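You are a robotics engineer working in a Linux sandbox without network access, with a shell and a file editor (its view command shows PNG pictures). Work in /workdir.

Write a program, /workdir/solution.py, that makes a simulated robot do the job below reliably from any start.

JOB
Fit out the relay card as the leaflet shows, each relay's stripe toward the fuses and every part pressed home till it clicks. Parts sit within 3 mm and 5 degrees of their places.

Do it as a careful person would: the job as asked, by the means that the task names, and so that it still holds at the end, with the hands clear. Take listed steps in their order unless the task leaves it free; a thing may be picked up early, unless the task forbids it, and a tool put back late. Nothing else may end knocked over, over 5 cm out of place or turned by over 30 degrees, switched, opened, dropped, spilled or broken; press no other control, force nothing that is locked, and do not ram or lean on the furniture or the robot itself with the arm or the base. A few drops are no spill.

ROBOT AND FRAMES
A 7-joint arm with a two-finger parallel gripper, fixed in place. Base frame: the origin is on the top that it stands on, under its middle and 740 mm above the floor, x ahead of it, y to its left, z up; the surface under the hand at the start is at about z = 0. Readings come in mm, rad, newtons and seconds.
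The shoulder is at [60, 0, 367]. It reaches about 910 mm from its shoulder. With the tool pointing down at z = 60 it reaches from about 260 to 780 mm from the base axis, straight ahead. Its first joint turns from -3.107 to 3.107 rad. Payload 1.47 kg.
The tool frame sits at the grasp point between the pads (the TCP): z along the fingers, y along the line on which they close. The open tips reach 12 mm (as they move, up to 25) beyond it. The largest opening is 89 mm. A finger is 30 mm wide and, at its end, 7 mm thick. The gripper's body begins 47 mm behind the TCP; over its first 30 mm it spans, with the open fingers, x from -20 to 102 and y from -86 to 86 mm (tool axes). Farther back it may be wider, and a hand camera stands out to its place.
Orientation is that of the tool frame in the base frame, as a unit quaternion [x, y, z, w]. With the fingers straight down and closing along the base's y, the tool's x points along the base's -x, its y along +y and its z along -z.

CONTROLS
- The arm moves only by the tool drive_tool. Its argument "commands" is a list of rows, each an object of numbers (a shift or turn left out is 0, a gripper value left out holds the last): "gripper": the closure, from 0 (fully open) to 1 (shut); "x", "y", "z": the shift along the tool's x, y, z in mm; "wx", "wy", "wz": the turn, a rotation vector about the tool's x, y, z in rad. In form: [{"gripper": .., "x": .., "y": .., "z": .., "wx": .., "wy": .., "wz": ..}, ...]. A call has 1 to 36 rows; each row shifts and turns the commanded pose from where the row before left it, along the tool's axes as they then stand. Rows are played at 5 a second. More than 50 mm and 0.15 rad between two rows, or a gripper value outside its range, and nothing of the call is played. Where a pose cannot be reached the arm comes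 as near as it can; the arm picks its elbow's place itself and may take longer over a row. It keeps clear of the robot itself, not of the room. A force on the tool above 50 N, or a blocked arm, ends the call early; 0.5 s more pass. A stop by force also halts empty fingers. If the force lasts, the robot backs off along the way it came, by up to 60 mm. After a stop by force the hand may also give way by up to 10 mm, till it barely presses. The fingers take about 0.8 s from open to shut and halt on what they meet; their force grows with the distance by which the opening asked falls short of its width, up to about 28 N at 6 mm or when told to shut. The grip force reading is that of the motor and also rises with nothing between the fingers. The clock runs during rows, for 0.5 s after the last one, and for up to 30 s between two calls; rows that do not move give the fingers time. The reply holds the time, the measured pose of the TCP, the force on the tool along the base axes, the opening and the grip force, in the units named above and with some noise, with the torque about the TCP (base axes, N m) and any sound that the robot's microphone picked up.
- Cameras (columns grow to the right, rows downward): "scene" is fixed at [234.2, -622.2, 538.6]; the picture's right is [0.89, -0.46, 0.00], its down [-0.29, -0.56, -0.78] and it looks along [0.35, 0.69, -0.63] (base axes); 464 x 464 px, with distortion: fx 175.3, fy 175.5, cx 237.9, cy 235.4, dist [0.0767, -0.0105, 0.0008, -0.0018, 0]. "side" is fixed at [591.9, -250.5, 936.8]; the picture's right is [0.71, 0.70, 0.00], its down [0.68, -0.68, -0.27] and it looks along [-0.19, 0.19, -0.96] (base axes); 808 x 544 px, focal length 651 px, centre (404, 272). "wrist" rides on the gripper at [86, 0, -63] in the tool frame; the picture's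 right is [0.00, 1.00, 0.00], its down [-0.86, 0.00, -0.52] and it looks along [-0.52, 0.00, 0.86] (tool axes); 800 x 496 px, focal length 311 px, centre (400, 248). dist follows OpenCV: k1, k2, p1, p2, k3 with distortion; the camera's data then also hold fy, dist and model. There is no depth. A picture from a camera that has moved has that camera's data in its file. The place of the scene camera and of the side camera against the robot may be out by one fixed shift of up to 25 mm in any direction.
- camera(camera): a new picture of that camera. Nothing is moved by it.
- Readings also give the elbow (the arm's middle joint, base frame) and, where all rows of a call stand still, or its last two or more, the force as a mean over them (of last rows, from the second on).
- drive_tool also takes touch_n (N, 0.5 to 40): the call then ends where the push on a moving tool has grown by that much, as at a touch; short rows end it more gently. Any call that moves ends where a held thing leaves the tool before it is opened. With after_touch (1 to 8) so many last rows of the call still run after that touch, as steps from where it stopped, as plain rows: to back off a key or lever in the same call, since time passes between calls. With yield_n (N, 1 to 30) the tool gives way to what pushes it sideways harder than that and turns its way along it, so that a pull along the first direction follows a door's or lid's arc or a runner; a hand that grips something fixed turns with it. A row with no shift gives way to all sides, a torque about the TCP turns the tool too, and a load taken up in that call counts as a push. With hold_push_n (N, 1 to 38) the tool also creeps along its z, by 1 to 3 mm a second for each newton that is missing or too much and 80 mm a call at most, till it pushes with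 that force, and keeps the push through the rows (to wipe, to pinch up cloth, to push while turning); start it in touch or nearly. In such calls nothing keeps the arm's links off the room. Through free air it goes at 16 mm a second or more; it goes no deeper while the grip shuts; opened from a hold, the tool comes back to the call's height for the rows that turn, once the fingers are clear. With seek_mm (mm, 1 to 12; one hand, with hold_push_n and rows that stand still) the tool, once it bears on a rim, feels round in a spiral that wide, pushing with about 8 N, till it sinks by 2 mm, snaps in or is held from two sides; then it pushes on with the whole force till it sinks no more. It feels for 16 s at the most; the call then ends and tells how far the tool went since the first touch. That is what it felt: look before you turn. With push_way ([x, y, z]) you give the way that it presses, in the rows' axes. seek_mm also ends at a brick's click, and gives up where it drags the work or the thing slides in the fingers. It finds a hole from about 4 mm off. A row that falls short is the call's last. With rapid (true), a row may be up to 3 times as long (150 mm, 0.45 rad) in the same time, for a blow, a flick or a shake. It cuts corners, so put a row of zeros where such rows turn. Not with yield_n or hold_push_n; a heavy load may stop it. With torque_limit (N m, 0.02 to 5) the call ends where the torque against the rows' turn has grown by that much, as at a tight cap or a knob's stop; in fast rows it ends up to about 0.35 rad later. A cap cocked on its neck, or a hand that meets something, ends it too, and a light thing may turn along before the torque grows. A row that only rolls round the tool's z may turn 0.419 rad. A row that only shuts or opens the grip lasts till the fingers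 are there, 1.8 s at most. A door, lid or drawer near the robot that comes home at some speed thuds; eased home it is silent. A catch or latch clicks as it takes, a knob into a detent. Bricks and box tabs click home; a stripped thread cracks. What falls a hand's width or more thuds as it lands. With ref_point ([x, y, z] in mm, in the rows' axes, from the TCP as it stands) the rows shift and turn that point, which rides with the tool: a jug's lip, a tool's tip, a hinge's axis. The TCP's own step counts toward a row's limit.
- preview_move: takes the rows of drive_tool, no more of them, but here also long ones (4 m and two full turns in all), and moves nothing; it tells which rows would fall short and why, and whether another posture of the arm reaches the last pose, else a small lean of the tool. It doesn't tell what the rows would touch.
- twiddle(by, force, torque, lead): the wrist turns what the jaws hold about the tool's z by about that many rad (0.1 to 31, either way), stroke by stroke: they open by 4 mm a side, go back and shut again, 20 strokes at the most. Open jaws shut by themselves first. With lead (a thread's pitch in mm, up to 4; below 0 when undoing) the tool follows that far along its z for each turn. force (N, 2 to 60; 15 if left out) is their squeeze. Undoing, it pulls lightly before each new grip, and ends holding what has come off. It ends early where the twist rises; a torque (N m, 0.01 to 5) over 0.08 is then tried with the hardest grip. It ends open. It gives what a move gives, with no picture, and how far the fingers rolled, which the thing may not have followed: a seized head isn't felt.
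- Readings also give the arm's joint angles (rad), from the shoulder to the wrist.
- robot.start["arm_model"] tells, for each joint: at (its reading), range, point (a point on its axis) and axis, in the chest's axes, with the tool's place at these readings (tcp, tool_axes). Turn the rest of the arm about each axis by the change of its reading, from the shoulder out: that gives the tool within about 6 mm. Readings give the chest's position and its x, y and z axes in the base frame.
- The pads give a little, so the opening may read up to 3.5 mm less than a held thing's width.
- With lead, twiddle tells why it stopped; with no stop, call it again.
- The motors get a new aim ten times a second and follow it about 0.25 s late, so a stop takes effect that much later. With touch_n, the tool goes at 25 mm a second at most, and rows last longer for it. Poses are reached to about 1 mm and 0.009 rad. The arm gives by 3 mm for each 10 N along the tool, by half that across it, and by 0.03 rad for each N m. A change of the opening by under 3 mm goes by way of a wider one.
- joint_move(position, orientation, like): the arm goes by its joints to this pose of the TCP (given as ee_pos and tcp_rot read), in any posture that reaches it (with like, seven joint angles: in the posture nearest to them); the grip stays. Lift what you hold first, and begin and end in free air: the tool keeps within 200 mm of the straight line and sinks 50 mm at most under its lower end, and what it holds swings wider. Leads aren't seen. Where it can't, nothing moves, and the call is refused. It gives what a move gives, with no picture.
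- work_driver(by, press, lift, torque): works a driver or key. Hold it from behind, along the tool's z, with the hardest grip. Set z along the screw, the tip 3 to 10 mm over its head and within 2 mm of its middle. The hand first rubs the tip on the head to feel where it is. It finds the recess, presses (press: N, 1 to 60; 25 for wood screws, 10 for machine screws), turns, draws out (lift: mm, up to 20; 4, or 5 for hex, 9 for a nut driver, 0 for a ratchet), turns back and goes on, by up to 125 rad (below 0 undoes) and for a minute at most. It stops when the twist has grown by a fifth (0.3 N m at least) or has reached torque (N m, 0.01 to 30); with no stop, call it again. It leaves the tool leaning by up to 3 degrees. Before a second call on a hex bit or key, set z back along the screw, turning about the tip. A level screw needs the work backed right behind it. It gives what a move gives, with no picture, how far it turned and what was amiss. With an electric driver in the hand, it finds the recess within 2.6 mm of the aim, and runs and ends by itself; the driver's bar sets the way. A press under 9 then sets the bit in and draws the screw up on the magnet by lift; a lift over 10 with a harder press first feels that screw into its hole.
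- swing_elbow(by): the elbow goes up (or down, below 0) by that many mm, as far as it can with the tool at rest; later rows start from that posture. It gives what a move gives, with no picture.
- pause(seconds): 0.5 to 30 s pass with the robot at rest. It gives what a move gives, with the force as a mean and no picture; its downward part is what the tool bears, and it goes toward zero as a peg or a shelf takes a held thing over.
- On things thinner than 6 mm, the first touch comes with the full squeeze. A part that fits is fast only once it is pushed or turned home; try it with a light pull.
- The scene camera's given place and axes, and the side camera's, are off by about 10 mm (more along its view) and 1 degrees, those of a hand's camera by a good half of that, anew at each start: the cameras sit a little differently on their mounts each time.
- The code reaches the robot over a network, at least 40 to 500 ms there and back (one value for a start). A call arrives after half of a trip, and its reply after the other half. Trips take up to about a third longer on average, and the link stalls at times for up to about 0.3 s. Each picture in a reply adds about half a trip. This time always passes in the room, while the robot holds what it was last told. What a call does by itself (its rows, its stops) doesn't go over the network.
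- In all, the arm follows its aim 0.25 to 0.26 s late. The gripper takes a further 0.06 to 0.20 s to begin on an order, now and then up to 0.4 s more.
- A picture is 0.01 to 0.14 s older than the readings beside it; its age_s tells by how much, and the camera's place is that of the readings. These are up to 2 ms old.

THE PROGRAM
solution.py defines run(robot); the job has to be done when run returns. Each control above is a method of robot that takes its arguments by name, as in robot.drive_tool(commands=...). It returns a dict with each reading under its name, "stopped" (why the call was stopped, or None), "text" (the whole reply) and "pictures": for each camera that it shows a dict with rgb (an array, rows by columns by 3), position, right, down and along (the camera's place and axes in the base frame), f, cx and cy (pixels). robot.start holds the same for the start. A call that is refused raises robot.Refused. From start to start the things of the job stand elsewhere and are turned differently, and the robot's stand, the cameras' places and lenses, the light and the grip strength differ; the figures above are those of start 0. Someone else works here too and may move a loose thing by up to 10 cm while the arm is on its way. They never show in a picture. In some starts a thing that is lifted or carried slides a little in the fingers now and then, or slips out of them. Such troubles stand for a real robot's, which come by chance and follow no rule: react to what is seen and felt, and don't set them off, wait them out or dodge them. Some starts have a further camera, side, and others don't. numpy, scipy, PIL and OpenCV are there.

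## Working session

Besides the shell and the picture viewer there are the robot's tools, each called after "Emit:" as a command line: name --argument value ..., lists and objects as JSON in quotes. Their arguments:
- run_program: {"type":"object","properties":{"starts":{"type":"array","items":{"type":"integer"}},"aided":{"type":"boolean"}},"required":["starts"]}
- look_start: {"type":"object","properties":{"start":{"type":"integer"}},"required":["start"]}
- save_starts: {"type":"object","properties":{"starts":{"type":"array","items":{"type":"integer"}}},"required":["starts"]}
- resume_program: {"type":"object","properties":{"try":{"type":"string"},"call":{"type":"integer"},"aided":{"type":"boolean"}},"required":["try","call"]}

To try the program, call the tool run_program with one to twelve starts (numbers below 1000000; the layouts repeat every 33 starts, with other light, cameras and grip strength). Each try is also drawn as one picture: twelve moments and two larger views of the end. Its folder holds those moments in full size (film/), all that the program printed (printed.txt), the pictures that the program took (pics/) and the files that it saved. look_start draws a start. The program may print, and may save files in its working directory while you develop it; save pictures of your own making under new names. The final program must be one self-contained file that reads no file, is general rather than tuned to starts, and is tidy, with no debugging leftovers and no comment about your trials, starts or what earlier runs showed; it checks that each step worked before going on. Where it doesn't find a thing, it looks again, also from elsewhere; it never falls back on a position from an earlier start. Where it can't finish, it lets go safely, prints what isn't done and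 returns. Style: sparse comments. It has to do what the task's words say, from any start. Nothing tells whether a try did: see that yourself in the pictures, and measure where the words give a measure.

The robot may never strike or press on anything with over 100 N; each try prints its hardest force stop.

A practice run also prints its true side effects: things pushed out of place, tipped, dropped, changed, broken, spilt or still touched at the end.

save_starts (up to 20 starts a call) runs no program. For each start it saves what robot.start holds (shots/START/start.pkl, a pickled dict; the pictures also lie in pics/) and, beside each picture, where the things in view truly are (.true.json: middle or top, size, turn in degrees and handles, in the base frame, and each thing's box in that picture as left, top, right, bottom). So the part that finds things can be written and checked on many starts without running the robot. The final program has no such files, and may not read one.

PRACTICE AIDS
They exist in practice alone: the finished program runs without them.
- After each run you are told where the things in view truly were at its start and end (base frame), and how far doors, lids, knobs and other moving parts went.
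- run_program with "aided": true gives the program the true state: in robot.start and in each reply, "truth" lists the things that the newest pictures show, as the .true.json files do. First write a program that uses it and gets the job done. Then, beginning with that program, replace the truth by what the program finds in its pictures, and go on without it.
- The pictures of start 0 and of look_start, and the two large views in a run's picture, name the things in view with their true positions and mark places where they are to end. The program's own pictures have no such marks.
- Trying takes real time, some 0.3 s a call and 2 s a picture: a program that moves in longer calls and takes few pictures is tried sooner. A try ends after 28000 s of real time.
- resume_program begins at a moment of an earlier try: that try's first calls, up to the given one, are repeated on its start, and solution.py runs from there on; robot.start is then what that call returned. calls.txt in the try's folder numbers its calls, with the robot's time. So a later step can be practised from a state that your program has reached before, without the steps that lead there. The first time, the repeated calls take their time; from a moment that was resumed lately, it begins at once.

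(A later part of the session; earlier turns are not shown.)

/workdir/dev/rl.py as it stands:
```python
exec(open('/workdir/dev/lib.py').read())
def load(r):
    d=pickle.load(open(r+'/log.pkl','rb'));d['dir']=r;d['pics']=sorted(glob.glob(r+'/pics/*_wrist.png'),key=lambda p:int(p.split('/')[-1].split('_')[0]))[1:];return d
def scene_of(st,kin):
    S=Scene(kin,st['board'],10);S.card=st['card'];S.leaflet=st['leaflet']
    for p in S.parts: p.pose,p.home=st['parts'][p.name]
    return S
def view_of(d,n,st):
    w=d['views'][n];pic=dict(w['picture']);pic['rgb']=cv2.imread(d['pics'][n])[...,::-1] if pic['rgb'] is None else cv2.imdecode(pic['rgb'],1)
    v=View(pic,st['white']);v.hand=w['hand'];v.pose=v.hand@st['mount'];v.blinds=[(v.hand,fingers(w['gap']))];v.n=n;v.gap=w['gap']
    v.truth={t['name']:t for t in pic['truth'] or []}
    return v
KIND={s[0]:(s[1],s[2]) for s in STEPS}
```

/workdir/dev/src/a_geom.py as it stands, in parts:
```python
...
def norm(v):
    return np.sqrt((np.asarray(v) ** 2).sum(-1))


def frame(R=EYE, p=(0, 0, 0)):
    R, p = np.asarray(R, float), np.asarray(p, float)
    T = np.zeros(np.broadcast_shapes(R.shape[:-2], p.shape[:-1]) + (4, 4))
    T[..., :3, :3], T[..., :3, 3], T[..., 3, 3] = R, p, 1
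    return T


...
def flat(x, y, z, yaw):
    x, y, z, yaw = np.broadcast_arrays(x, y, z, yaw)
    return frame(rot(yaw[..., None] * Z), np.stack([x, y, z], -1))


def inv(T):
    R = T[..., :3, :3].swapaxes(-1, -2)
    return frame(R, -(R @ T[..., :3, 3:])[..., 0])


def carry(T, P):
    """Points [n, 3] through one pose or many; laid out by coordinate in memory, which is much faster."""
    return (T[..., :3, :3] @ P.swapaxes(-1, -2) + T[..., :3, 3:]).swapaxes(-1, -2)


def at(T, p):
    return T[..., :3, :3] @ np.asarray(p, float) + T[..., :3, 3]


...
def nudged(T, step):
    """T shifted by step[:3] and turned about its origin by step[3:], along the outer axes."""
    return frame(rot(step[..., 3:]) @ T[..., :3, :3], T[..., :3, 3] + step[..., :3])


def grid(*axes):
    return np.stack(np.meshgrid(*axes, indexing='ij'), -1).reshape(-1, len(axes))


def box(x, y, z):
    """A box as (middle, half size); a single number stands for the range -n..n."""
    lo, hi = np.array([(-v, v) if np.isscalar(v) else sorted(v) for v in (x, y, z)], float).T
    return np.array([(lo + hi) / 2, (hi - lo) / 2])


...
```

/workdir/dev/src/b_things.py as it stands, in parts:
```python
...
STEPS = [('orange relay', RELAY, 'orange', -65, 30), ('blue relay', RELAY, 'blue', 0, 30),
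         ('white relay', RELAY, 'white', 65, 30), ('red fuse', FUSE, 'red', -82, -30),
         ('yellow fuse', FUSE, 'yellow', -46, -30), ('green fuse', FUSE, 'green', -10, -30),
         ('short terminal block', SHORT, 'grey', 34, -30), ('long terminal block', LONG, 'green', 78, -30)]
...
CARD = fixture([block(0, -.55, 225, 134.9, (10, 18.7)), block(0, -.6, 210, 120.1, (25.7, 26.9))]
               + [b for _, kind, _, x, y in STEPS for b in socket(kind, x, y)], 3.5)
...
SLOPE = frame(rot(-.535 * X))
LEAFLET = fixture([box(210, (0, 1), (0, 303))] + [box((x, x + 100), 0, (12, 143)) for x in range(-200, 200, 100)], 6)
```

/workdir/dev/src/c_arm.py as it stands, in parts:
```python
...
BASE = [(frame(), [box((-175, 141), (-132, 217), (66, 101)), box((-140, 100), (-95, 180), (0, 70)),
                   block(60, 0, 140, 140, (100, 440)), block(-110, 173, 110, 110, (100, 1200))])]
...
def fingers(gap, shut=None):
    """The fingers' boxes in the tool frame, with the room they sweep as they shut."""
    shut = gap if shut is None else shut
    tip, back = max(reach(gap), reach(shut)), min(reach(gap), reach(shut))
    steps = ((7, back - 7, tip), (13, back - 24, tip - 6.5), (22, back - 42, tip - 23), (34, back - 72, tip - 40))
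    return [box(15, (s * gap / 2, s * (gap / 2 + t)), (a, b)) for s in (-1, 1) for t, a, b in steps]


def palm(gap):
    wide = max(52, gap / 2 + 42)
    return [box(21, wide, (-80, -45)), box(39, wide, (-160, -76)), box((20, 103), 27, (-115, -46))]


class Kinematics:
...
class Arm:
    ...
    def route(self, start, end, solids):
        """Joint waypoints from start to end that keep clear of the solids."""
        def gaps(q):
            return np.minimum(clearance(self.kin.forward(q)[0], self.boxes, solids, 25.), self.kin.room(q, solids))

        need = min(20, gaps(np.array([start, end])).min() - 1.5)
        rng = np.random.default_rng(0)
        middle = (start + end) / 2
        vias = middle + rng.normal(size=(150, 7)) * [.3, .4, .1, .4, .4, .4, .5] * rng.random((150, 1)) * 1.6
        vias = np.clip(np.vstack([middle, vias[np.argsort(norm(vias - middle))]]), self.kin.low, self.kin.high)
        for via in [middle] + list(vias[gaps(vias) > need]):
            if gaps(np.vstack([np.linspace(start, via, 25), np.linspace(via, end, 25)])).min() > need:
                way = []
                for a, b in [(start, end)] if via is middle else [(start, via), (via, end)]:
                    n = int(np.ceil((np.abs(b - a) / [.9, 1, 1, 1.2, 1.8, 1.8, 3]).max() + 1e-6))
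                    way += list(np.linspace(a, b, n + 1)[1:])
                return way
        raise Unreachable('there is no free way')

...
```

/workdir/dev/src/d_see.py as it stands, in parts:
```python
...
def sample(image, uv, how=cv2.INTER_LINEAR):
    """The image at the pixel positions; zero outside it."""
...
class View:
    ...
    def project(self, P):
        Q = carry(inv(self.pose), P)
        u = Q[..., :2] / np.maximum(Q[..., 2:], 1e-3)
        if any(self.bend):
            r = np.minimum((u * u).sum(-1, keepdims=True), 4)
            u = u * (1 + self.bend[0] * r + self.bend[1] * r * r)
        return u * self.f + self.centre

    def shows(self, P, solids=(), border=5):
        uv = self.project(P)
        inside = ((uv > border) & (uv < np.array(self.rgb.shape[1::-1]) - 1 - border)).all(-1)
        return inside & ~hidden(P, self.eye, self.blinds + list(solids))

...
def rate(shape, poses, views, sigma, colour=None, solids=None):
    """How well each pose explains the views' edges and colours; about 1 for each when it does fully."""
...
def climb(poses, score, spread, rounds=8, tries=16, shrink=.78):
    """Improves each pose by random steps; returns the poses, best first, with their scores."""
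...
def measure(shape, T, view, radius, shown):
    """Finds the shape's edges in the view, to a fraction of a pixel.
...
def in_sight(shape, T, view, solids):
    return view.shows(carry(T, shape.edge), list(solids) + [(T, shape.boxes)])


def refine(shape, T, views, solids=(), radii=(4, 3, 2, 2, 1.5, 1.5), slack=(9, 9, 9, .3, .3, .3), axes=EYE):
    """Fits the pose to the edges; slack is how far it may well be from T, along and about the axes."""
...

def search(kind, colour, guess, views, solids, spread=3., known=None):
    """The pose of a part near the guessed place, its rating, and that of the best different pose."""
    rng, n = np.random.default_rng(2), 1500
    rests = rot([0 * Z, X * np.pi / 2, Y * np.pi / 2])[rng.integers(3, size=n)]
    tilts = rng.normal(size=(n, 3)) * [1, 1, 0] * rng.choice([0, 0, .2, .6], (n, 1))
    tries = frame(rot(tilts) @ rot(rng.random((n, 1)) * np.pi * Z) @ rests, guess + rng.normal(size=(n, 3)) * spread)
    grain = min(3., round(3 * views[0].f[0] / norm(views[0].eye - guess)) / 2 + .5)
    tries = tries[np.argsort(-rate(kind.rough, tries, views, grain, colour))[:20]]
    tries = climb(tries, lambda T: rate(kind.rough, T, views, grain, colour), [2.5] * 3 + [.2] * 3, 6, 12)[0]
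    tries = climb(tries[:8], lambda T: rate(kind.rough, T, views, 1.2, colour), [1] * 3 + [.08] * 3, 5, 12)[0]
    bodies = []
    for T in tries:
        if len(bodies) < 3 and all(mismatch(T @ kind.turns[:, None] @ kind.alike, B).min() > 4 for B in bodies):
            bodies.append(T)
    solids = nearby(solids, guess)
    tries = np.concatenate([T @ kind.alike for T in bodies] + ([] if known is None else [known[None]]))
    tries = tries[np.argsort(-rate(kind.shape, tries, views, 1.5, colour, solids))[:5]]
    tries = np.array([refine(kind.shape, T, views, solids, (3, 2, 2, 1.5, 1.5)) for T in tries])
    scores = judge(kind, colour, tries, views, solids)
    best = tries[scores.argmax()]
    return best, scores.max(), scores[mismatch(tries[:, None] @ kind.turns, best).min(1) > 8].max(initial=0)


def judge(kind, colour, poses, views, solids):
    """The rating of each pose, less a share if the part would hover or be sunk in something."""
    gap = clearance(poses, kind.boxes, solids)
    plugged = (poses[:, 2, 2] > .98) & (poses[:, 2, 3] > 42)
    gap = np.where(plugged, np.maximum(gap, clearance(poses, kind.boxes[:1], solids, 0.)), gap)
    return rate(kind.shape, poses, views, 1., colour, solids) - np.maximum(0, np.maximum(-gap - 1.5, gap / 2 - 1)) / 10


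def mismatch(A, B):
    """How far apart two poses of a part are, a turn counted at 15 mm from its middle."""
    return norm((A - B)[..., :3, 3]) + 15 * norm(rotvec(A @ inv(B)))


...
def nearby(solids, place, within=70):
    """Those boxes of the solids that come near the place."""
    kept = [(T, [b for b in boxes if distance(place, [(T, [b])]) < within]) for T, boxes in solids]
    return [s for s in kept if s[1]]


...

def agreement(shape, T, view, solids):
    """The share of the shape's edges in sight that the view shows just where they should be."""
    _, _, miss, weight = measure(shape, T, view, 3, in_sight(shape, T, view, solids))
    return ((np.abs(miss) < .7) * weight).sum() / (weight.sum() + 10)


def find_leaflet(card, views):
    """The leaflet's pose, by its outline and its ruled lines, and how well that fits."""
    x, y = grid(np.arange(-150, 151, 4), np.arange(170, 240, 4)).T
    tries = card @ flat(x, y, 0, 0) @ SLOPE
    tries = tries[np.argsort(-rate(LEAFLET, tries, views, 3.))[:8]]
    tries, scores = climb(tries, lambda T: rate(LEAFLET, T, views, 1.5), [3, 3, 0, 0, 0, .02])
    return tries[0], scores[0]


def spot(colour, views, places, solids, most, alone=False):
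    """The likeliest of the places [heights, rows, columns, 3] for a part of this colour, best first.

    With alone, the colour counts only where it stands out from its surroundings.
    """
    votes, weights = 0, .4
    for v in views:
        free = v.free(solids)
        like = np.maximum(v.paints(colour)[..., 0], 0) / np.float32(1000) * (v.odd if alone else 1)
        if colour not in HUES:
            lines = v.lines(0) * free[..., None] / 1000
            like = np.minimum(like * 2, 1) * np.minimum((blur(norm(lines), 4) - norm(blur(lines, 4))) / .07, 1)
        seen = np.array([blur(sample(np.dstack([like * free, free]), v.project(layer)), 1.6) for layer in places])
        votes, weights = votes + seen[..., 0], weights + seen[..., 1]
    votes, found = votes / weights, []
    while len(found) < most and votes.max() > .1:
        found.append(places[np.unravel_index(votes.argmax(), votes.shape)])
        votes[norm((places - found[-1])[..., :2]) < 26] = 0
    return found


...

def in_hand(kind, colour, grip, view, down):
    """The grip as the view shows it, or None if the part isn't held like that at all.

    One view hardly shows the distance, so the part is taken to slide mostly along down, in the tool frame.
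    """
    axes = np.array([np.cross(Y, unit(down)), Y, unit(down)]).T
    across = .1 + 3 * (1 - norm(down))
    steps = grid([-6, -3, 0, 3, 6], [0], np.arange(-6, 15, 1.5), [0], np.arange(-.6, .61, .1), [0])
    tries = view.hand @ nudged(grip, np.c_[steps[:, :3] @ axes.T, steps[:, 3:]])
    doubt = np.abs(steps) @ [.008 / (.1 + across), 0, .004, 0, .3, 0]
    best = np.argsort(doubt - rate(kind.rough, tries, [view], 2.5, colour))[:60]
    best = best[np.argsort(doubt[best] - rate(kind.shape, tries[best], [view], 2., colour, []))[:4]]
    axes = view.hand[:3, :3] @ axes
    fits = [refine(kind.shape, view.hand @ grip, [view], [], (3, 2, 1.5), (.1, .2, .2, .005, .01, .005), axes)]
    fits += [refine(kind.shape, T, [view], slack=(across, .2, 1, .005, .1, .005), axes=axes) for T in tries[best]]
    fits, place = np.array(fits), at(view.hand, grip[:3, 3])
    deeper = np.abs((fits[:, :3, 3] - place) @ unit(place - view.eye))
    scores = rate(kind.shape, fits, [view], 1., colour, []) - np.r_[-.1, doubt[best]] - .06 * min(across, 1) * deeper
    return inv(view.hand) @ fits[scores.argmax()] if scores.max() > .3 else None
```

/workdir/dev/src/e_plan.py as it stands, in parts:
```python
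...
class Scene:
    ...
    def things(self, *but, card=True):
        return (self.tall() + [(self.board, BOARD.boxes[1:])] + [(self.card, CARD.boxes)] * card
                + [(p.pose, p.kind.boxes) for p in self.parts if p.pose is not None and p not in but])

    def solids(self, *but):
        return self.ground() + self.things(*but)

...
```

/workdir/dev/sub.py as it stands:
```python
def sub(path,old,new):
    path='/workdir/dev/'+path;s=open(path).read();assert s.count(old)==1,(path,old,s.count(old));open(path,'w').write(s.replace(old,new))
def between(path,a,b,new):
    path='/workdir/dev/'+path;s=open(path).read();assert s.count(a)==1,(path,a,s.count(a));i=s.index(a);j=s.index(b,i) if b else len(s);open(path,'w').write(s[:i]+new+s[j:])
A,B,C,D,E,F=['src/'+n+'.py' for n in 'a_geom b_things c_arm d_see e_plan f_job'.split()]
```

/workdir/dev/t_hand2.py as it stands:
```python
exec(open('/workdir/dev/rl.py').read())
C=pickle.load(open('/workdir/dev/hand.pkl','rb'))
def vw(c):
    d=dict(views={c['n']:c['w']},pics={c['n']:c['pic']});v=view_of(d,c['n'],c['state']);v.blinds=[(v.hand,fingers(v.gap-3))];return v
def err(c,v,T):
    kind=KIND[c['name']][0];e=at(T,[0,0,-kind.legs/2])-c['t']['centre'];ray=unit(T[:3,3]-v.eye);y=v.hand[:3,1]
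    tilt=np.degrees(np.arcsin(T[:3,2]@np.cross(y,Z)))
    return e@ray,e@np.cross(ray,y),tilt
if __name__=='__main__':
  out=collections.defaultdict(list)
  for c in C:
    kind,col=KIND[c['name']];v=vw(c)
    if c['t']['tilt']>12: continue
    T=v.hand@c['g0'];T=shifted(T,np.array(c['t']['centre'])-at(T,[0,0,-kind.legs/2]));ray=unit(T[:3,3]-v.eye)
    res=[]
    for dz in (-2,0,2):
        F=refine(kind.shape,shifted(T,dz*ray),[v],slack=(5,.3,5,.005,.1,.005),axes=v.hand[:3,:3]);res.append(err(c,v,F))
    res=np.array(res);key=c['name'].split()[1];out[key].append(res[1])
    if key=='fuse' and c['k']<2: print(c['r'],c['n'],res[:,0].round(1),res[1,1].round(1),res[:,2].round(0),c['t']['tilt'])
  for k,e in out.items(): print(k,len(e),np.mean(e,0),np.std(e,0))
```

```bash
cd /workdir/dev; cat > t_true.py <<'E'
exec(open('/workdir/dev/rl.py').read())
def fine(shape,T,views,solids,s=.5):
    tot=cnt=0
    for v in views:
        _,_,miss,w=measure(shape,T,v,2,in_sight(shape,T,v,solids))
        tot+=(np.exp(-.5*(miss/s)**2)*w).sum();cnt+=len(w)+10
    return tot/cnt
out=[]
for r in sorted(glob.glob('/workdir/runs/016*')):
    d=load(r);kin=Kinematics(d['start']);cache={}
    for l in d['log']:
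        if l['f']!='search' or l['out'][1]<.3: continue
        col=l['args'][1];ns=[a[1] for a in l['args'][3]];T,score,sec=l['out'];st=l['state']
        if len(cache)>8: cache={}
        vs=[cache.setdefault(n,None) or view_of(d,n,st) for n in ns]
        for n,v in zip(ns,vs): cache[n]=v
        tr={}
        for v in vs: tr.update(v.truth)
        names=[s[0] for s in STEPS if s[2]==col]
        if len(names)>1:
            S=scene_of(st,kin);sc=[abs(judge(KIND[nm][0],col,T[None],vs,nearby(S.solids(*[p for p in S.parts if p.name==nm]),T[:3,3]))[0]-score) for nm in names];names=[names[int(np.argmin(sc))]]
        name=names[0];kind=KIND[name][0];S=scene_of(st,kin);sol=nearby(S.solids(*[p for p in S.parts if p.name==name]),T[:3,3])
        e=norm(at(T,[0,0,-kind.legs/2])-tr[name]['centre']) if name in tr else 99
        out.append((r[-3:],ns[0],name,len(l['args'])==5,e,score,fine(kind.shape,T,vs,sol),rate(kind.shape,T[None],vs,1.,None,sol)[0],len(vs),np.mean([norm(v.eye-T[:3,3]) for v in vs])))
pickle.dump(out,open('/tmp/true.pkl','wb'))
E
time python3 t_true.py; cat > /tmp/c.py <<'E'
import pickle,numpy as np
O=pickle.load(open('/tmp/true.pkl','rb'))
for close in True,False:
  for grp in (['white relay'],['short terminal block'],['long terminal block','green fuse'],['red fuse','yellow fuse','orange relay','blue relay']):
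    print('close' if close else 'far',grp)
    for lab,f in (('true ',lambda e:e<3),('false',lambda e:e>=3)):
        X=sorted([o for o in O if o[3]==close and o[2] in grp and f(o[4])],key=lambda o:o[6],reverse=lab=='false')
        print('  ',lab,len(X),' '.join('%.2f/%.2f%s'%(o[6],o[5],'' if lab=='true ' else '(%d)'%o[4]) for o in X[:12]), 'median %.2f'%np.median([o[6] for o in X]) if X else '')
E
python3 /tmp/c.py
```

```text
close ['white relay']
   true  13 0.62/1.45 0.62/1.30 0.64/0.82 0.64/1.32 0.65/1.52 0.68/1.47 0.68/1.50 0.68/1.63 0.70/0.41 0.70/1.52 0.72/1.53 0.73/1.46 median 0.68
   false 8 0.24/0.77(59) 0.23/0.73(73) 0.22/0.56(55) 0.22/0.58(46) 0.21/0.35(75) 0.21/0.31(43) 0.20/0.61(46) 0.18/0.63(50) median 0.22
close ['short terminal block']
   true  17 0.53/0.85 0.54/0.94 0.56/0.93 0.58/0.98 0.59/0.96 0.59/1.07 0.60/1.03 0.60/1.29 0.61/0.95 0.61/1.03 0.61/1.29 0.61/0.97 median 0.61
   false 25 0.31/0.65(327) 0.30/0.51(192) 0.29/0.70(329) 0.29/0.64(192) 0.28/0.53(193) 0.28/0.71(335) 0.28/0.73(315) 0.27/0.63(335) 0.27/0.58(192) 0.27/0.67(326) 0.27/0.62(311) 0.27/0.54(192) median 0.25
close ['long terminal block', 'green fuse']
   true  54 0.57/1.03 0.58/0.98 0.59/0.88 0.60/0.95 0.60/0.82 0.60/1.10 0.61/1.06 0.62/1.54 0.63/1.56 0.64/1.05 0.64/0.92 0.65/0.96 median 0.69
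   false 0  
close ['red fuse', 'yellow fuse', 'orange relay', 'blue relay']
   true  83 0.48/1.05 0.52/0.93 0.53/1.20 0.53/1.24 0.54/1.16 0.56/1.07 0.56/1.12 0.57/1.06 0.58/1.47 0.59/1.06 0.59/0.89 0.59/1.07 median 0.69
   false 2 0.31/0.47(16) 0.27/0.67(8) median 0.29
far ['white relay']
   true  10 0.56/0.99 0.66/1.36 0.67/1.41 0.69/1.58 0.71/1.36 0.72/1.39 0.72/1.47 0.73/1.28 0.75/1.46 0.78/1.49 median 0.72
   false 33 0.46/0.67(15) 0.41/0.74(698) 0.39/0.78(4) 0.34/0.54(459) 0.33/0.52(423) 0.33/0.56(432) 0.32/0.93(8) 0.31/0.84(5) 0.29/0.30(498) 0.29/0.80(57) 0.29/0.34(39) 0.28/0.88(15) median 0.25
far ['short terminal block']
   true  12 0.43/0.69 0.53/0.78 0.54/0.89 0.54/0.70 0.58/0.84 0.58/0.76 0.62/1.04 0.63/1.10 0.63/1.04 0.64/1.16 0.64/1.13 0.66/0.77 median 0.60
   false 57 0.43/0.77(8) 0.43/0.44(417) 0.39/0.74(519) 0.37/0.56(5) 0.37/0.61(534) 0.37/0.61(244) 0.36/0.47(233) 0.35/0.68(337) 0.34/0.76(4) 0.33/0.68(646) 0.33/0.53(197) 0.33/0.80(474) median 0.27
far ['long terminal block', 'green fuse']
   true  20 0.48/0.68 0.50/0.61 0.58/1.47 0.59/0.79 0.62/1.43 0.63/0.97 0.64/1.28 0.64/0.84 0.64/0.76 0.65/1.40 0.67/0.74 0.68/0.84 median 0.66
   false 15 0.47/0.58(460) 0.45/0.57(274) 0.44/0.60(69) 0.39/0.76(3) 0.35/0.62(223) 0.35/0.78(446) 0.35/0.47(114) 0.35/0.37(196) 0.34/0.77(430) 0.33/0.54(104) 0.32/0.34(62) 0.30/1.08(380) median 0.35
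far ['red fuse', 'yellow fuse', 'orange relay', 'blue relay']
   true  48 0.51/1.03 0.52/1.06 0.54/0.92 0.54/1.19 0.55/0.86 0.60/1.14 0.60/0.67 0.61/1.10 0.61/1.00 0.61/0.66 0.61/1.11 0.61/1.27 median 0.66
   false 16 0.53/0.73(10) 0.53/0.42(16) 0.49/0.72(4) 0.42/0.58(9) 0.42/0.32(3) 0.37/0.45(10) 0.34/0.76(12) 0.34/0.36(8) 0.29/0.62(8) 0.27/0.55(11) 0.27/0.50(19) 0.25/0.46(8) median 0.31
real	1m28.943s
user	1m22.573s
sys	0m2.550s
```

```bash
cd /workdir/dev; cp -r src src_v2; cat > /tmp/e.py <<'E'
exec(open('/workdir/dev/sub.py').read())
sub(C,'''    wide = max(52, gap / 2 + 42)
    return [box(21, wide, (-80, -45)), box(39, wide, (-160, -76)), box((20, 103), 27, (-115, -46))]''',
'''    wide = max(56, gap / 2 + 42)
    return [box(21, wide, (-80, -45)), box(39, wide, (-160, -76)), box((-60, 0), 40, (-160, -84)),
            box((20, 103), 27, (-115, -46))]''')
sub(C,'''        vias = middle + rng.normal(size=(150, 7)) * [.3, .4, .1, .4, .4, .4, .5] * rng.random((150, 1)) * 1.6
''','''        vias = middle + rng.normal(size=(400, 7)) * [.3, .5, .2, .4, .4, .4, .5] * rng.random((400, 1)) * 2.5
''')
between(D,'def agreement(','def find_leaflet','')
sub(D,'def search(kind','''def agreement(shape, T, views, solids):
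    """The share of the shape's edges in sight that the views show just where they should be."""
    found = [measure(shape, T, v, 2, in_sight(shape, T, v, solids))[2:] for v in views]
    miss, weight = map(np.concatenate, zip(*found))
    return np.exp(-2 * miss ** 2) @ weight / (len(miss) + 10 * len(views))


def likeness(kind, colour, T, views, solids):
    """How much the views look like the part in this pose: about 1 if it is there, under 0.7 if it isn't."""
    return agreement(kind.shape, T, views, solids) + rate(kind.shape, T[None], views, 1., colour, solids)[0] / 3


def search(kind''')
sub(D,'''    """The rating of each pose, less a share if the part would hover or be sunk in something."""''',
'''    """The likeness of each pose, less a share if the part would hover or be sunk in something."""''')
sub(D,'''    return rate(kind.shape, poses, views, 1., colour, solids) - np.maximum(0, np.maximum(-gap - 1.5, gap / 2 - 1)) / 10
''','''    unlikely = np.maximum(0, np.maximum(-gap - 1.5, gap / 2 - 1)) / 15
    return [likeness(kind, colour, T, views, solids) for T in poses] - unlikely
''')
sub(D,'"""The pose of a part near the guessed place, its rating, and','"""The pose of a part near the guessed place, its likeness, and')
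between(D,'def find_leaflet','def spot(','''def find_leaflet(card, views):
    """The leaflet's pose, by its ruled lines and its four lower pictures, or None."""
    x, y = grid(np.arange(-100, 101, 4), np.arange(170, 240, 4)).T
    tries = card @ flat(x, y, 0, 0) @ SLOPE
    tries = tries[np.argsort(-rate(LEAFLET, tries, views, 3.))[:8]]
    best = climb(tries, lambda T: rate(LEAFLET, T, views, 1.5), [3, 3, 0, 0, 0, .02])[0][0]
    tries = best @ flat(np.arange(-200, 201, 100), 0, 0, 0)
    P, green, seen = carry(tries, grid(np.arange(-185, 186, 10), [0], [55, 65, 75, 85])), 0, .1
    for v in views:
        shown, (r, g, b) = v.shows(P, BASE), np.moveaxis(sample(v.rgb, v.project(P)), -1, 0)
        green, seen = green + shown * (g > 1.1 * np.maximum(r, b)), seen + shown
    shares = (green / seen).mean(1)
    return tries[shares.argmax()] if shares.max() > .3 else None


''')
between(D,'def in_hand(',None,'''def in_hand(kind, colour, grip, views):
    """The grip as views in the tool frame show it, or None if the part isn't held like that at all."""
    steps = grid(np.arange(-7.5, 8, 1.5), [0], np.arange(-4.5, 15, 1.5), [0], np.arange(-.6, .61, .1), [0])
    tries, doubt = nudged(grip, steps), norm(steps[:, :3]) / 100 + .3 * norm(steps[:, 3:])
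    best = np.argsort(doubt - rate(kind.rough, tries, views[-1:], 2.5, colour))[:80]
    best = best[np.argsort(doubt[best] - rate(kind.shape, tries[best], views, 1.5, colour, []))[:6]]
    fits = [refine(kind.shape, grip, views, [], (3, 2, 1.5), (.15, .2, .15, .005, .01, .005))]
    fits += [refine(kind.shape, T, views, [], (3, 2, 2, 1.5, 1.5), (2, .2, 2, .005, .1, .005))
             for T in [grip, *tries[best]]]
    scores = np.array([agreement(kind.shape, T, views, []) - mismatch(T, grip) / 120 for T in fits])
    scores[0] += .05
    return fits[scores.argmax()] if scores.max() > .25 else None
''')
E
python3 /tmp/e.py; cat > t_hand4.py <<'E'
__name__='x'
exec(open('/workdir/dev/t_hand2.py').read())
out=collections.defaultdict(list)
for i,c in enumerate(C):
    if c['k']!=0 or i+1==len(C) or C[i+1]['k']!=1: continue
    c2=C[i+1];kind,col=KIND[c['name']];vs=[vw(c),vw(c2)];hands=[v.hand for v in vs]
    tr=[at(inv(v.hand),x['t']['centre']) for v,x in zip(vs,(c,c2))]
    for v in vs: v.pose=inv(v.hand)@v.pose;v.blinds=[(frame(),fingers(v.gap-3))]
    moved=norm(tr[0]-tr[1])>1.8 or abs(c['t']['tilt']-c2['t']['tilt'])>2
    for sel in ((0,1,1),(0,)):
        g=in_hand(kind,col,c['g0'],[vs[k] for k in sel]);k=sel[-1]
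        if g is None: print('None',c['r'],c['n'],sel);continue
        e=(at(g,[0,0,-kind.legs/2])-(tr[k] if moved else np.mean(tr,0)))@hands[0][:3,:3].T
        dt=np.degrees(np.arccos((hands[k]@g)[2,2]))-(c,c2)[k]['t']['tilt'];a=agreement(kind.shape,g,[vs[k] for k in sel],[])
        out[sel].append((norm(e[:2]),a))
        if norm(e)>1.5 or abs(dt)>3 or moved: print(c['r'],c['n'],c['name'],sel,e.round(1),'%.0f %.2f'%(dt,a),'moved'*int(moved))
for k,e in out.items(): e=np.array(e);print(k,e[:,0].mean(),np.sort(e[:,0])[-5:],np.sort(e[:,1])[:8])
E
time python3 t_hand4.py
```

```text
114 23 blue relay (0, 1, 1) [-1.1 -0.9 -1.1] 2 0.57 
114 41 red fuse (0,) [ 1.5 -0.6 -0.2] -1 0.69 
114 63 green fuse (0, 1, 1) [-1.2  0.8 -0.5] -3 0.73 
114 70 short terminal block (0,) [-1.1 -1.3 -0.6] -0 0.64 
100 23 blue relay (0,) [-1.1  0.1 -1.3] 2 0.51 
100 74 green fuse (0, 1, 1) [-0.4  0.5 -0.7] -1 0.65 moved
100 74 green fuse (0,) [-0.2  1.3  0.2] -1 0.78 moved
100 81 short terminal block (0, 1, 1) [-1.4 -0.1 -0.8] -1 0.55 
100 81 short terminal block (0,) [-1.6 -0.2 -0.8] 3 0.57 
102 20 orange relay (0, 1, 1) [ 2.8 -0.3 -1. ] -3 0.47 moved
102 20 orange relay (0,) [ 0.3  0.3 -0. ] -0 0.57 moved
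102 110 long terminal block (0,) [-1.4 -0.1  0.8] -0 0.61 
103 16 orange relay (0,) [-0.5 -0.1 -1.5] 0 0.70 
103 91 yellow fuse (0, 1, 1) [-2.  -0.1 -1.9] 9 0.61 
104 48 red fuse (0,) [ 1.5  0.4 -0.9] 1 0.67 
106 23 blue relay (0, 1, 1) [-0.1  1.  -1.2] -1 0.61 
106 23 blue relay (0,) [-0.1  1.  -1.3] -1 0.59 
115 70 short terminal block (0, 1, 1) [ 0.4  1.  -1.4] 1 0.58 
115 77 long terminal block (0, 1, 1) [ 0.  -0.2  0.9] 6 0.49 
115 77 long terminal block (0,) [ 0.2 -0.2 -1.9] 14 0.56 
118 92 green fuse (0, 1, 1) [-1.2  0.   0.1] -3 0.70 moved
118 92 green fuse (0,) [-1.3  0.3 -0.2] 3 0.68 moved
rt2 23 blue relay (0, 1, 1) [ 0.5 -0.8 -1.3] -0 0.66 
rt2 23 blue relay (0,) [ 0.7 -1.  -1.5] -1 0.65 
rt2 110 long terminal block (0, 1, 1) [-0.2 -0.7  0.4] 0 0.59 moved
rt2 110 long terminal block (0,) [-0.4 -0.6  1. ] 1 0.62 moved
t99 55 yellow fuse (0, 1, 1) [ 1.2 -0.9  0.5] 1 0.68 
(0, 1, 1) 0.5716395417034831 [1.39 1.42 1.49 1.99 2.85] [0.46 0.47 0.48 0.48 0.49 0.5  0.53 0.53]
(0,) 0.5831874802820053 [1.44 1.52 1.59 1.64 1.72] [0.49 0.51 0.52 0.53 0.54 0.55 0.55 0.56]
real	2m4.861s
user	1m55.928s
sys	0m1.012s
```

```bash
cd /workdir/dev; cat t_fit.py; cat > /tmp/a.py <<'E'
exec(open('/workdir/dev/rl.py').read())
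for r in sorted(glob.glob('/workdir/runs/016*')):
    d=load(r);st=d['end']
    x=[x for n,w in enumerate(d['views']) for x in w['picture']['truth'] or [] if 'leaflet' in x['name']][0]; T=flat(*x['centre'][:2],0,np.radians(x['yaw']))
    V=[view_of(d,n,st) for n in range(6,12)]
    L=find_leaflet(st['board'],V)
    a=[agreement(CARD,st['board'],[view_of(d,n,st)],BASE) for n in range(1,6)];b=[agreement(CARD,st['board']@flat(*s),[view_of(d,2,st)],BASE) for s in ((2,2,0,0),(5,0,0,0),(36,0,0,0),(0,0,0,np.pi),(0,0,0,.05))]
    fc=[]
    for l in d['log']:
        if l['f']=='follow_card' and len(fc)<25:
            S=scene_of(l['state'],None);vs=[view_of(d,a_[1],st) for a_ in l['args'][1]]
            fc.append(agreement(CARD,S.card,vs,S.things(card=False)))
    print(r[-8:],None if L is None else (inv(T)@L)[:3,3],'card',np.round(a,2),'wrong',np.round(b,2),'follow',np.sort(fc)[:4].round(2),'%.2f'%np.median(fc))
E
python3 /tmp/a.py
```

```text
exec(open('lib.py').read())
cal=pickle.load(open('cal.pkl','rb'));ims=[];res={}
for r in runs(*sys.argv[1:2]):
    d=load(r);V,m0=mkviews(d);card,mount=cal[r]
    for v in V: v.pose=v.hand@mount
    solids=[(card,CARD.boxes+BOARD.boxes)]
    for name,kind,colour,*_ in STEPS:
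        vs=[v for v in V if v.tag==name]
        if not vs: continue
        t=[v.truth[name] for v in V[:V.index(vs[-1])+1] if name in v.truth][-1];t0=time.time()
        T,s,s2=search(kind,colour,np.array(t['centre'])+[1,-2,2],vs,solids)
        c=at(T,-kind.legs/2*Z)
        print(r[-4:],name[:12].ljust(12),'s %.2f %.2f'%(s,s2),'err',c-t['centre'],'tilt %.0f/%d'%(np.degrees(np.arccos(T[2,2])),t['tilt']),'yaw %.1f/%d'%(np.degrees(np.arctan2(T[1,0],T[0,0])),t['yaw']),'%.1fs'%(time.time()-t0))
        res[r,name]=T;ims+=[draw(v,[(kind.shape,T)],T[:3,3],40) for v in vs]
        for v in vs: v.maps={}
pickle.dump(res,open('fits.pkl','wb'));cv2.imwrite('a.jpg',tile(ims,12))
start100 [  1.04 -98.37  -0.21] card [0.74 0.66 0.58 0.5  0.59] wrong [0.15 0.26 0.27 0.17 0.17] follow [0.27 0.3  0.32 0.34] 0.42
start102 [  0.23 -98.2    0.15] card [0.71 0.67 0.68 0.59 0.69] wrong [0.2  0.29 0.3  0.18 0.19] follow [0.35 0.45 0.46 0.47] 0.50
start103 [  0.97 -98.45  -0.25] card [0.61 0.58 0.53 0.66 0.69] wrong [0.14 0.32 0.25 0.21 0.19] follow [0.31 0.35 0.37 0.41] 0.51
start104 [ -1.73 -99.51   0.21] card [0.67 0.62 0.69 0.68 0.56] wrong [0.13 0.27 0.25 0.28 0.17] follow [0.32 0.34 0.35 0.43] 0.50
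start106 [ -2.05 -98.25  -0.21] card [0.68 0.73 0.6  0.7  0.65] wrong [0.12 0.35 0.32 0.25 0.21] follow [0.34 0.41 0.42 0.44] 0.52
start115 [ -1.12 -97.52   0.03] card [0.68 0.61 0.62 0.52 0.62] wrong [0.12 0.27 0.26 0.2  0.16] follow [0.31 0.34 0.38 0.39] 0.45
start118 [ -2.62 -96.23   0.27] card [0.65 0.63 0.57 0.58 0.6 ] wrong [0.14 0.33 0.31 0.16 0.17] follow [0.31 0.41 0.42 0.43] 0.49
start121 [  0.58 -97.08  -0.01] card [0.74 0.65 0.6  0.52 0.67] wrong [0.09 0.34 0.33 0.14 0.16] follow [0.39 0.4  0.4  0.44] 0.52
6_start2 [ -0.33 -98.24   0.08] card [0.64 0.67 0.79 0.61 0.56] wrong [0.19 0.34 0.31 0.2  0.21] follow [0.42 0.42 0.44 0.44] 0.50
_start99 [ -1.08 -99.1    0.22] card [0.65 0.67 0.81 0.65 0.62] wrong [0.15 0.36 0.3  0.26 0.23] follow [0.41 0.44 0.44 0.46] 0.55
```

```bash
cd /workdir/dev; ls; wc -l src/*; cat build.sh; cat src/a_geom.py src/b_things.py
```

```text
a.jpg
b.jpg
base0.py
build.sh
cal.pkl
card.py
data.py
err.pkl
fake.py
fit.txt
fit0.py
fits.pkl
hand.pkl
kin0.py
layouts.py
lib.py
lint.py
m1.py
m2.py
m3.py
m4.py
m5.py
m_side_0.jpg
m_side_1.jpg
m_side_2.jpg
m_wrist_0.jpg
m_wrist_1.jpg
m_wrist_2.jpg
p1.txt
p2.txt
rl.py
spot.txt
src
src_v1
src_v2
sub.py
t.py
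t_board.py
t_cal.py
t_dims.py
t_err.py
t_fit.py
t_hand.py
t_hand2.py
t_hand3.py
t_hand4.py
t_leaf.py
t_mem.py
t_ortho.py
t_peck.py
t_plan.py
t_show.py
t_spot.py
t_tex.py
t_tex2.py
t_true.py
tr.sh
truth.py
x1.pkl
x2.pkl
x3.pkl
x4.pkl
x5.pkl
x_collect.py
x_debug.py
x_exp.py
  150 src/a_geom.py
  106 src/b_things.py
  238 src/c_arm.py
  365 src/d_see.py
  233 src/e_plan.py
  421 src/f_job.py
 1513 total
cd /workdir/dev; cat src/[a-f]_*.py $@ > ../solution.py; python3 -c "compile(open('/workdir/solution.py').read(),'s','exec')"; wc -l ../solution.py
"""Fits out the relay card: finds each part with the hand camera, picks it up and presses it home."""
import collections
import contextlib
import functools
import itertools

import cv2
import numpy as np
from scipy.optimize import least_squares
from scipy.spatial.transform import Rotation as Rot

X, Y, Z = EYE = np.eye(3)
CORNERS = np.array(list(itertools.product((-1, 1), repeat=3)))


class Trouble(Exception):
    """A step did not work out."""


class Unreachable(Trouble):
    """The arm has no way to a pose."""


# ---------------------------------------------------------------- geometry (mm, rad; poses are 4 x 4)

def unit(v):
    return v / (norm(v)[..., None] + 1e-12)


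def norm(v):
    return np.sqrt((np.asarray(v) ** 2).sum(-1))


def frame(R=EYE, p=(0, 0, 0)):
    R, p = np.asarray(R, float), np.asarray(p, float)
    T = np.zeros(np.broadcast_shapes(R.shape[:-2], p.shape[:-1]) + (4, 4))
    T[..., :3, :3], T[..., :3, 3], T[..., 3, 3] = R, p, 1
    return T


def rot(v):
    v = np.array(v, float)
    return Rot.from_rotvec(v.reshape(-1, 3)).as_matrix().reshape(v.shape + (3,))


def rotvec(T):
    return Rot.from_matrix(T[..., :3, :3].reshape(-1, 3, 3)).as_rotvec().reshape(T.shape[:-2] + (3,))


def flat(x, y, z, yaw):
    x, y, z, yaw = np.broadcast_arrays(x, y, z, yaw)
    return frame(rot(yaw[..., None] * Z), np.stack([x, y, z], -1))


def inv(T):
    R = T[..., :3, :3].swapaxes(-1, -2)
    return frame(R, -(R @ T[..., :3, 3:])[..., 0])


def carry(T, P):
    """Points [n, 3] through one pose or many; laid out by coordinate in memory, which is much faster."""
    return (T[..., :3, :3] @ P.swapaxes(-1, -2) + T[..., :3, 3:]).swapaxes(-1, -2)


def at(T, p):
    return T[..., :3, :3] @ np.asarray(p, float) + T[..., :3, 3]


def shifted(T, d):
    return frame(T[..., :3, :3], T[..., :3, 3] + d)


def nudged(T, step):
    """T shifted by step[:3] and turned about its origin by step[3:], along the outer axes."""
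    return frame(rot(step[..., 3:]) @ T[..., :3, :3], T[..., :3, 3] + step[..., :3])


def grid(*axes):
    return np.stack(np.meshgrid(*axes, indexing='ij'), -1).reshape(-1, len(axes))


def box(x, y, z):
    """A box as (middle, half size); a single number stands for the range -n..n."""
    lo, hi = np.array([(-v, v) if np.isscalar(v) else sorted(v) for v in (x, y, z)], float).T
    return np.array([(lo + hi) / 2, (hi - lo) / 2])


def block(x, y, wide, long, z):
    return box((x - wide / 2, x + wide / 2), (y - long / 2, y + long / 2), z)


def corners(boxes):
    return np.concatenate([c + CORNERS * h for c, h in boxes])


def distance(P, solids):
    """Signed distance from points to the nearest of the solids, a list of (pose, boxes)."""
    best = np.full(P.shape[:-1], 1e4)
    for T, boxes in solids:
        Q = (P - T[:3, 3]) @ T[:3, :3]
        for c, h in boxes:
            d = np.abs(Q - c) - h
            best = np.minimum(best, norm(np.maximum(d, 0)) + np.minimum(d.max(-1), 0))
    return best


def separation(R, t, a, b):
    """Widest separating gap between a box of half size a and boxes of half size b posed by R, t."""
    A = np.abs(R)
    gap = np.maximum((np.abs(t) - a - A @ b).max(1), (np.abs((t[:, None] @ R)[:, 0]) - b - a @ A).max(1))
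    n, m = [1, 2, 0], [2, 0, 1]
    across = np.abs(t[:, m, None] * R[:, n] - t[:, n, None] * R[:, m])
    across -= a[n, None] * A[:, m] + a[m, None] * A[:, n] + b[n] * A[:, :, m] + b[m] * A[:, :, n]
    length = np.sqrt(np.maximum(1 - R * R, 1e-9))
    return np.maximum(gap, np.where(length > .05, across / length, -1e4).max((1, 2)))


def clearance(poses, boxes, solids, cap=8.):
    """For each pose, the least gap (up to cap) between the boxes riding on it and the solids."""
    best = np.full(len(poses), cap)
    for T, others in solids:
        local = inv(T) @ poses
        R, spread = local[:, :3, :3], np.abs(local[:, :3, :3])
        for c, h in boxes:
            middle, extent = at(local, c), spread @ h
            for oc, oh in others:
                i = np.flatnonzero((np.abs(middle - oc) - extent - oh).max(1) < best)
                if len(i):
                    best[i] = np.minimum(best[i], separation(R[i], middle[i] - oc, oh, h))
    return best


def facing(P, normals, eye):
    """The cosines under which surface points [n, 3] show from eyes [..., 3]."""
    far = np.sqrt((eye * eye).sum(-1, keepdims=True) - 2 * eye @ P.T + (P * P).sum(1))
    return (eye @ normals.T - (P * normals).sum(1)) / far


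def hidden(P, eye, solids):
    """Whether the solids stand between the points [..., n, 3] and the eyes."""
    out = np.zeros(np.broadcast_shapes(P.shape, eye.shape)[:-1], bool)
    for T, boxes in solids:
        start = carry(inv(T), P).astype(np.float32)
        step = 1 / (carry(inv(T), np.atleast_2d(eye)) - start + 1e-6).astype(np.float32)
        size = np.abs(step)
        for c, h in np.float32(boxes):
            mid, half = (c - start) * step, size * (h - .2)
            enter, leave = (mid - half).max(-1), (mid + half).min(-1)
            out |= (enter < leave) & (leave > 0) & (enter < 1)
    return out


# ---------------------------------------------------------------- the things

BODY, DARK, METAL, OTHER = range(4)


class Shape:
    """Boxes and flat marks as the camera sees them, sampled along their edges and over their faces."""

    def __init__(self, pieces, step=2., bevel=0.):
        self.pieces = pieces
        self.boxes = [b for b, _ in pieces if b[1].min() > 0]
        self.middle = pieces[0][0][0]
        edges, skin = [], []
        for n, ((c, h), paint) in enumerate(pieces):
            spots = [np.linspace(-s, s, int(2 * s / step) + 2) for s in h]
            spots = [(s[1:] + s[:-1]) / 2 for s in spots]
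            sides = [(-1, 1) if h[i] else (np.sign(c[i] - self.middle[i]),) for i in range(3)]
            for i, j, k in (0, 1, 2), (1, 2, 0), (2, 0, 1):
                for a, b in itertools.product(sides[j], sides[k]) if h[i] > 1 else ():
                    u, v = a * EYE[j], b * EYE[k]
                    faces = np.r_[u if h[k] else v, v if h[j] else u]
                    edges += [np.r_[c + (u + v) * h + s * EYE[i], EYE[i], faces, 2 * h[i] / len(spots[i]), n]
                              for s in spots[i]]
                for a in sides[i] if h[j] * h[k] and paint != OTHER else ():
                    cells = grid(spots[j], spots[k])
                    skin += [np.r_[c + a * h * EYE[i] + s @ EYE[[j, k]], a * EYE[i], 4 * h[j] * h[k] / len(cells), paint]
                             for s in cells]
        edges, skin = np.asfortranarray(edges), np.reshape(skin, (-1, 8))
        self.edge, self.along, self.face, self.flank = np.split(edges[:, :12], 4, 1)
        self.length, self.bevel = edges[:, 12], bevel * (edges[:, 13] == 0)
        marked = distance(skin[:, :3], [(frame(), [b for b, _ in pieces if b[1].min() == 0])]) < .4
        skin = np.asfortranarray(skin[~marked | (skin[:, 7] != BODY)])
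        self.skin, self.normal, self.area, self.paint = skin[:, :3], skin[:, 3:6], skin[:, 6], skin[:, 7].astype(int)

    def outline(self, eye):
        """The edge points as they show from eyes [..., 3] in the shape's own frame, and which do show."""
        a, b = facing(self.edge, self.face, eye), facing(self.edge, self.flank, eye)
        crease = (a > 0) & (b > 0)
        u, v = np.where(crease, 1, np.abs(b)), np.where(crease, 1, np.abs(a))
        u, v = (self.bevel * (w / np.sqrt(u * u + v * v + 1e-12) - 1) for w in (u, v))
        P = self.edge.T + u[..., None, :] * self.face.T + v[..., None, :] * self.flank.T
        return P.swapaxes(-1, -2), np.where(crease, np.minimum(a, b), np.maximum(a, b)) > .12


class Kind:
    """A sort of part. Its origin is in the middle of its body, and its legs point down."""

    def __init__(self, size, legs, paint, marks, bevel, symmetric):
        self.half = np.array(size) / 2
        pieces = [(block(0, 0, size[0], size[1], (0, size[2])), BODY)] + [(b, paint) for b in legs] + marks
        pieces = [(b - [self.half * Z, 0 * Z], paint) for b, paint in pieces]
        self.shape, self.rough = Shape(pieces, 1.6, bevel), Shape(pieces[:1], 5, bevel)
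        self.boxes = self.shape.boxes
        self.legs = -corners(legs)[:, 2].min()
        self.turns = flat(0, 0, 0, [0, np.pi][:1 + symmetric])
        alike = [R for R in Rot.create_group('O').as_matrix() if norm(np.abs(R) @ self.half - self.half) < 2.5]
        self.alike = frame([R for R in alike if not symmetric or R[:, 0].sum() > 0])


def terminal(long, poles):
    ys = (np.arange(poles) - (poles - 1) / 2) * 5.08
    marks = [(block(x, y, 0, 3.3, (4.2, 9.2)), DARK) for x in (-7.5, 7.5) for y in ys]
    marks += [(block(0, y, 3.4, 3.4, (18, 18)), METAL) for y in ys]
    return Kind((15, long, 18), [block(0, 0, 10, long - 2.2, (-8, 0))], BODY, marks, .7, True)


def pins(thick, wide, z):
    return [block(x, y, *((wide, thick) if x + y == 16 else (thick, wide)), z) for x in (-8, 8) for y in (-8, 8)]


def blades(thick, wide, z):
    return [block(0, y, thick, wide, z) for y in (-8, 8)]


RELAY = Kind((28, 28, 26), pins(1.1, 6, (-10, 0)), METAL, [(box(12, (-12.8, -7.8), (26, 26)), DARK)], 1.2, False)
FUSE = Kind((9, 29, 21), blades(.6, 8, (-12, 0)), METAL, [], .9, True)
SHORT, LONG = terminal(24, 4), terminal(34, 6)

# Each kind's socket: width, length, height above the table, and its openings.
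SOCKETS = {RELAY: (31.5, 31.5, 41, pins(3.8, 8.8, (0, 0))), FUSE: (13.6, 35.7, 41, blades(4, 10.8, (0, 0))),
           SHORT: (16, 28.2, 37, [box(5.4, 11.1, 0)]), LONG: (16, 38.2, 37, [box(5.4, 16.1, 0)])}

# The leaflet's steps, with each part's place on the card: x runs along the rows, y from the fuses to the relays.
STEPS = [('orange relay', RELAY, 'orange', -65, 30), ('blue relay', RELAY, 'blue', 0, 30),
         ('white relay', RELAY, 'white', 65, 30), ('red fuse', FUSE, 'red', -82, -30),
         ('yellow fuse', FUSE, 'yellow', -46, -30), ('green fuse', FUSE, 'green', -10, -30),
         ('short terminal block', SHORT, 'grey', 34, -30), ('long terminal block', LONG, 'green', 78, -30)]


def socket(kind, x, y):
    wide, long, top, openings = SOCKETS[kind]
    return [block(x, y, wide, long, (27, top))] + [b + [(x, y, top), 0 * Z] for b in openings]


def fixture(boxes, step):
    return Shape([(b, OTHER) for b in boxes], step)


CARD = fixture([block(0, -.55, 225, 134.9, (10, 18.7)), block(0, -.6, 210, 120.1, (25.7, 26.9))]
               + [b for _, kind, _, x, y in STEPS for b in socket(kind, x, y)], 3.5)
ROUGH_CARD = fixture(CARD.boxes, 11)
BOARD = fixture([block(0, 34.5, 640, 280, (0, 9))] + [block(x, -34, 24, 44, (9, 23)) for x in (160, 215, 270)], 6)
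SLOPE = frame(rot(-.535 * X))
LEAFLET = fixture([box(210, (0, 1), (0, 303))] + [box((x, x + 100), 0, (12, 143)) for x in range(-200, 200, 100)], 6)
```

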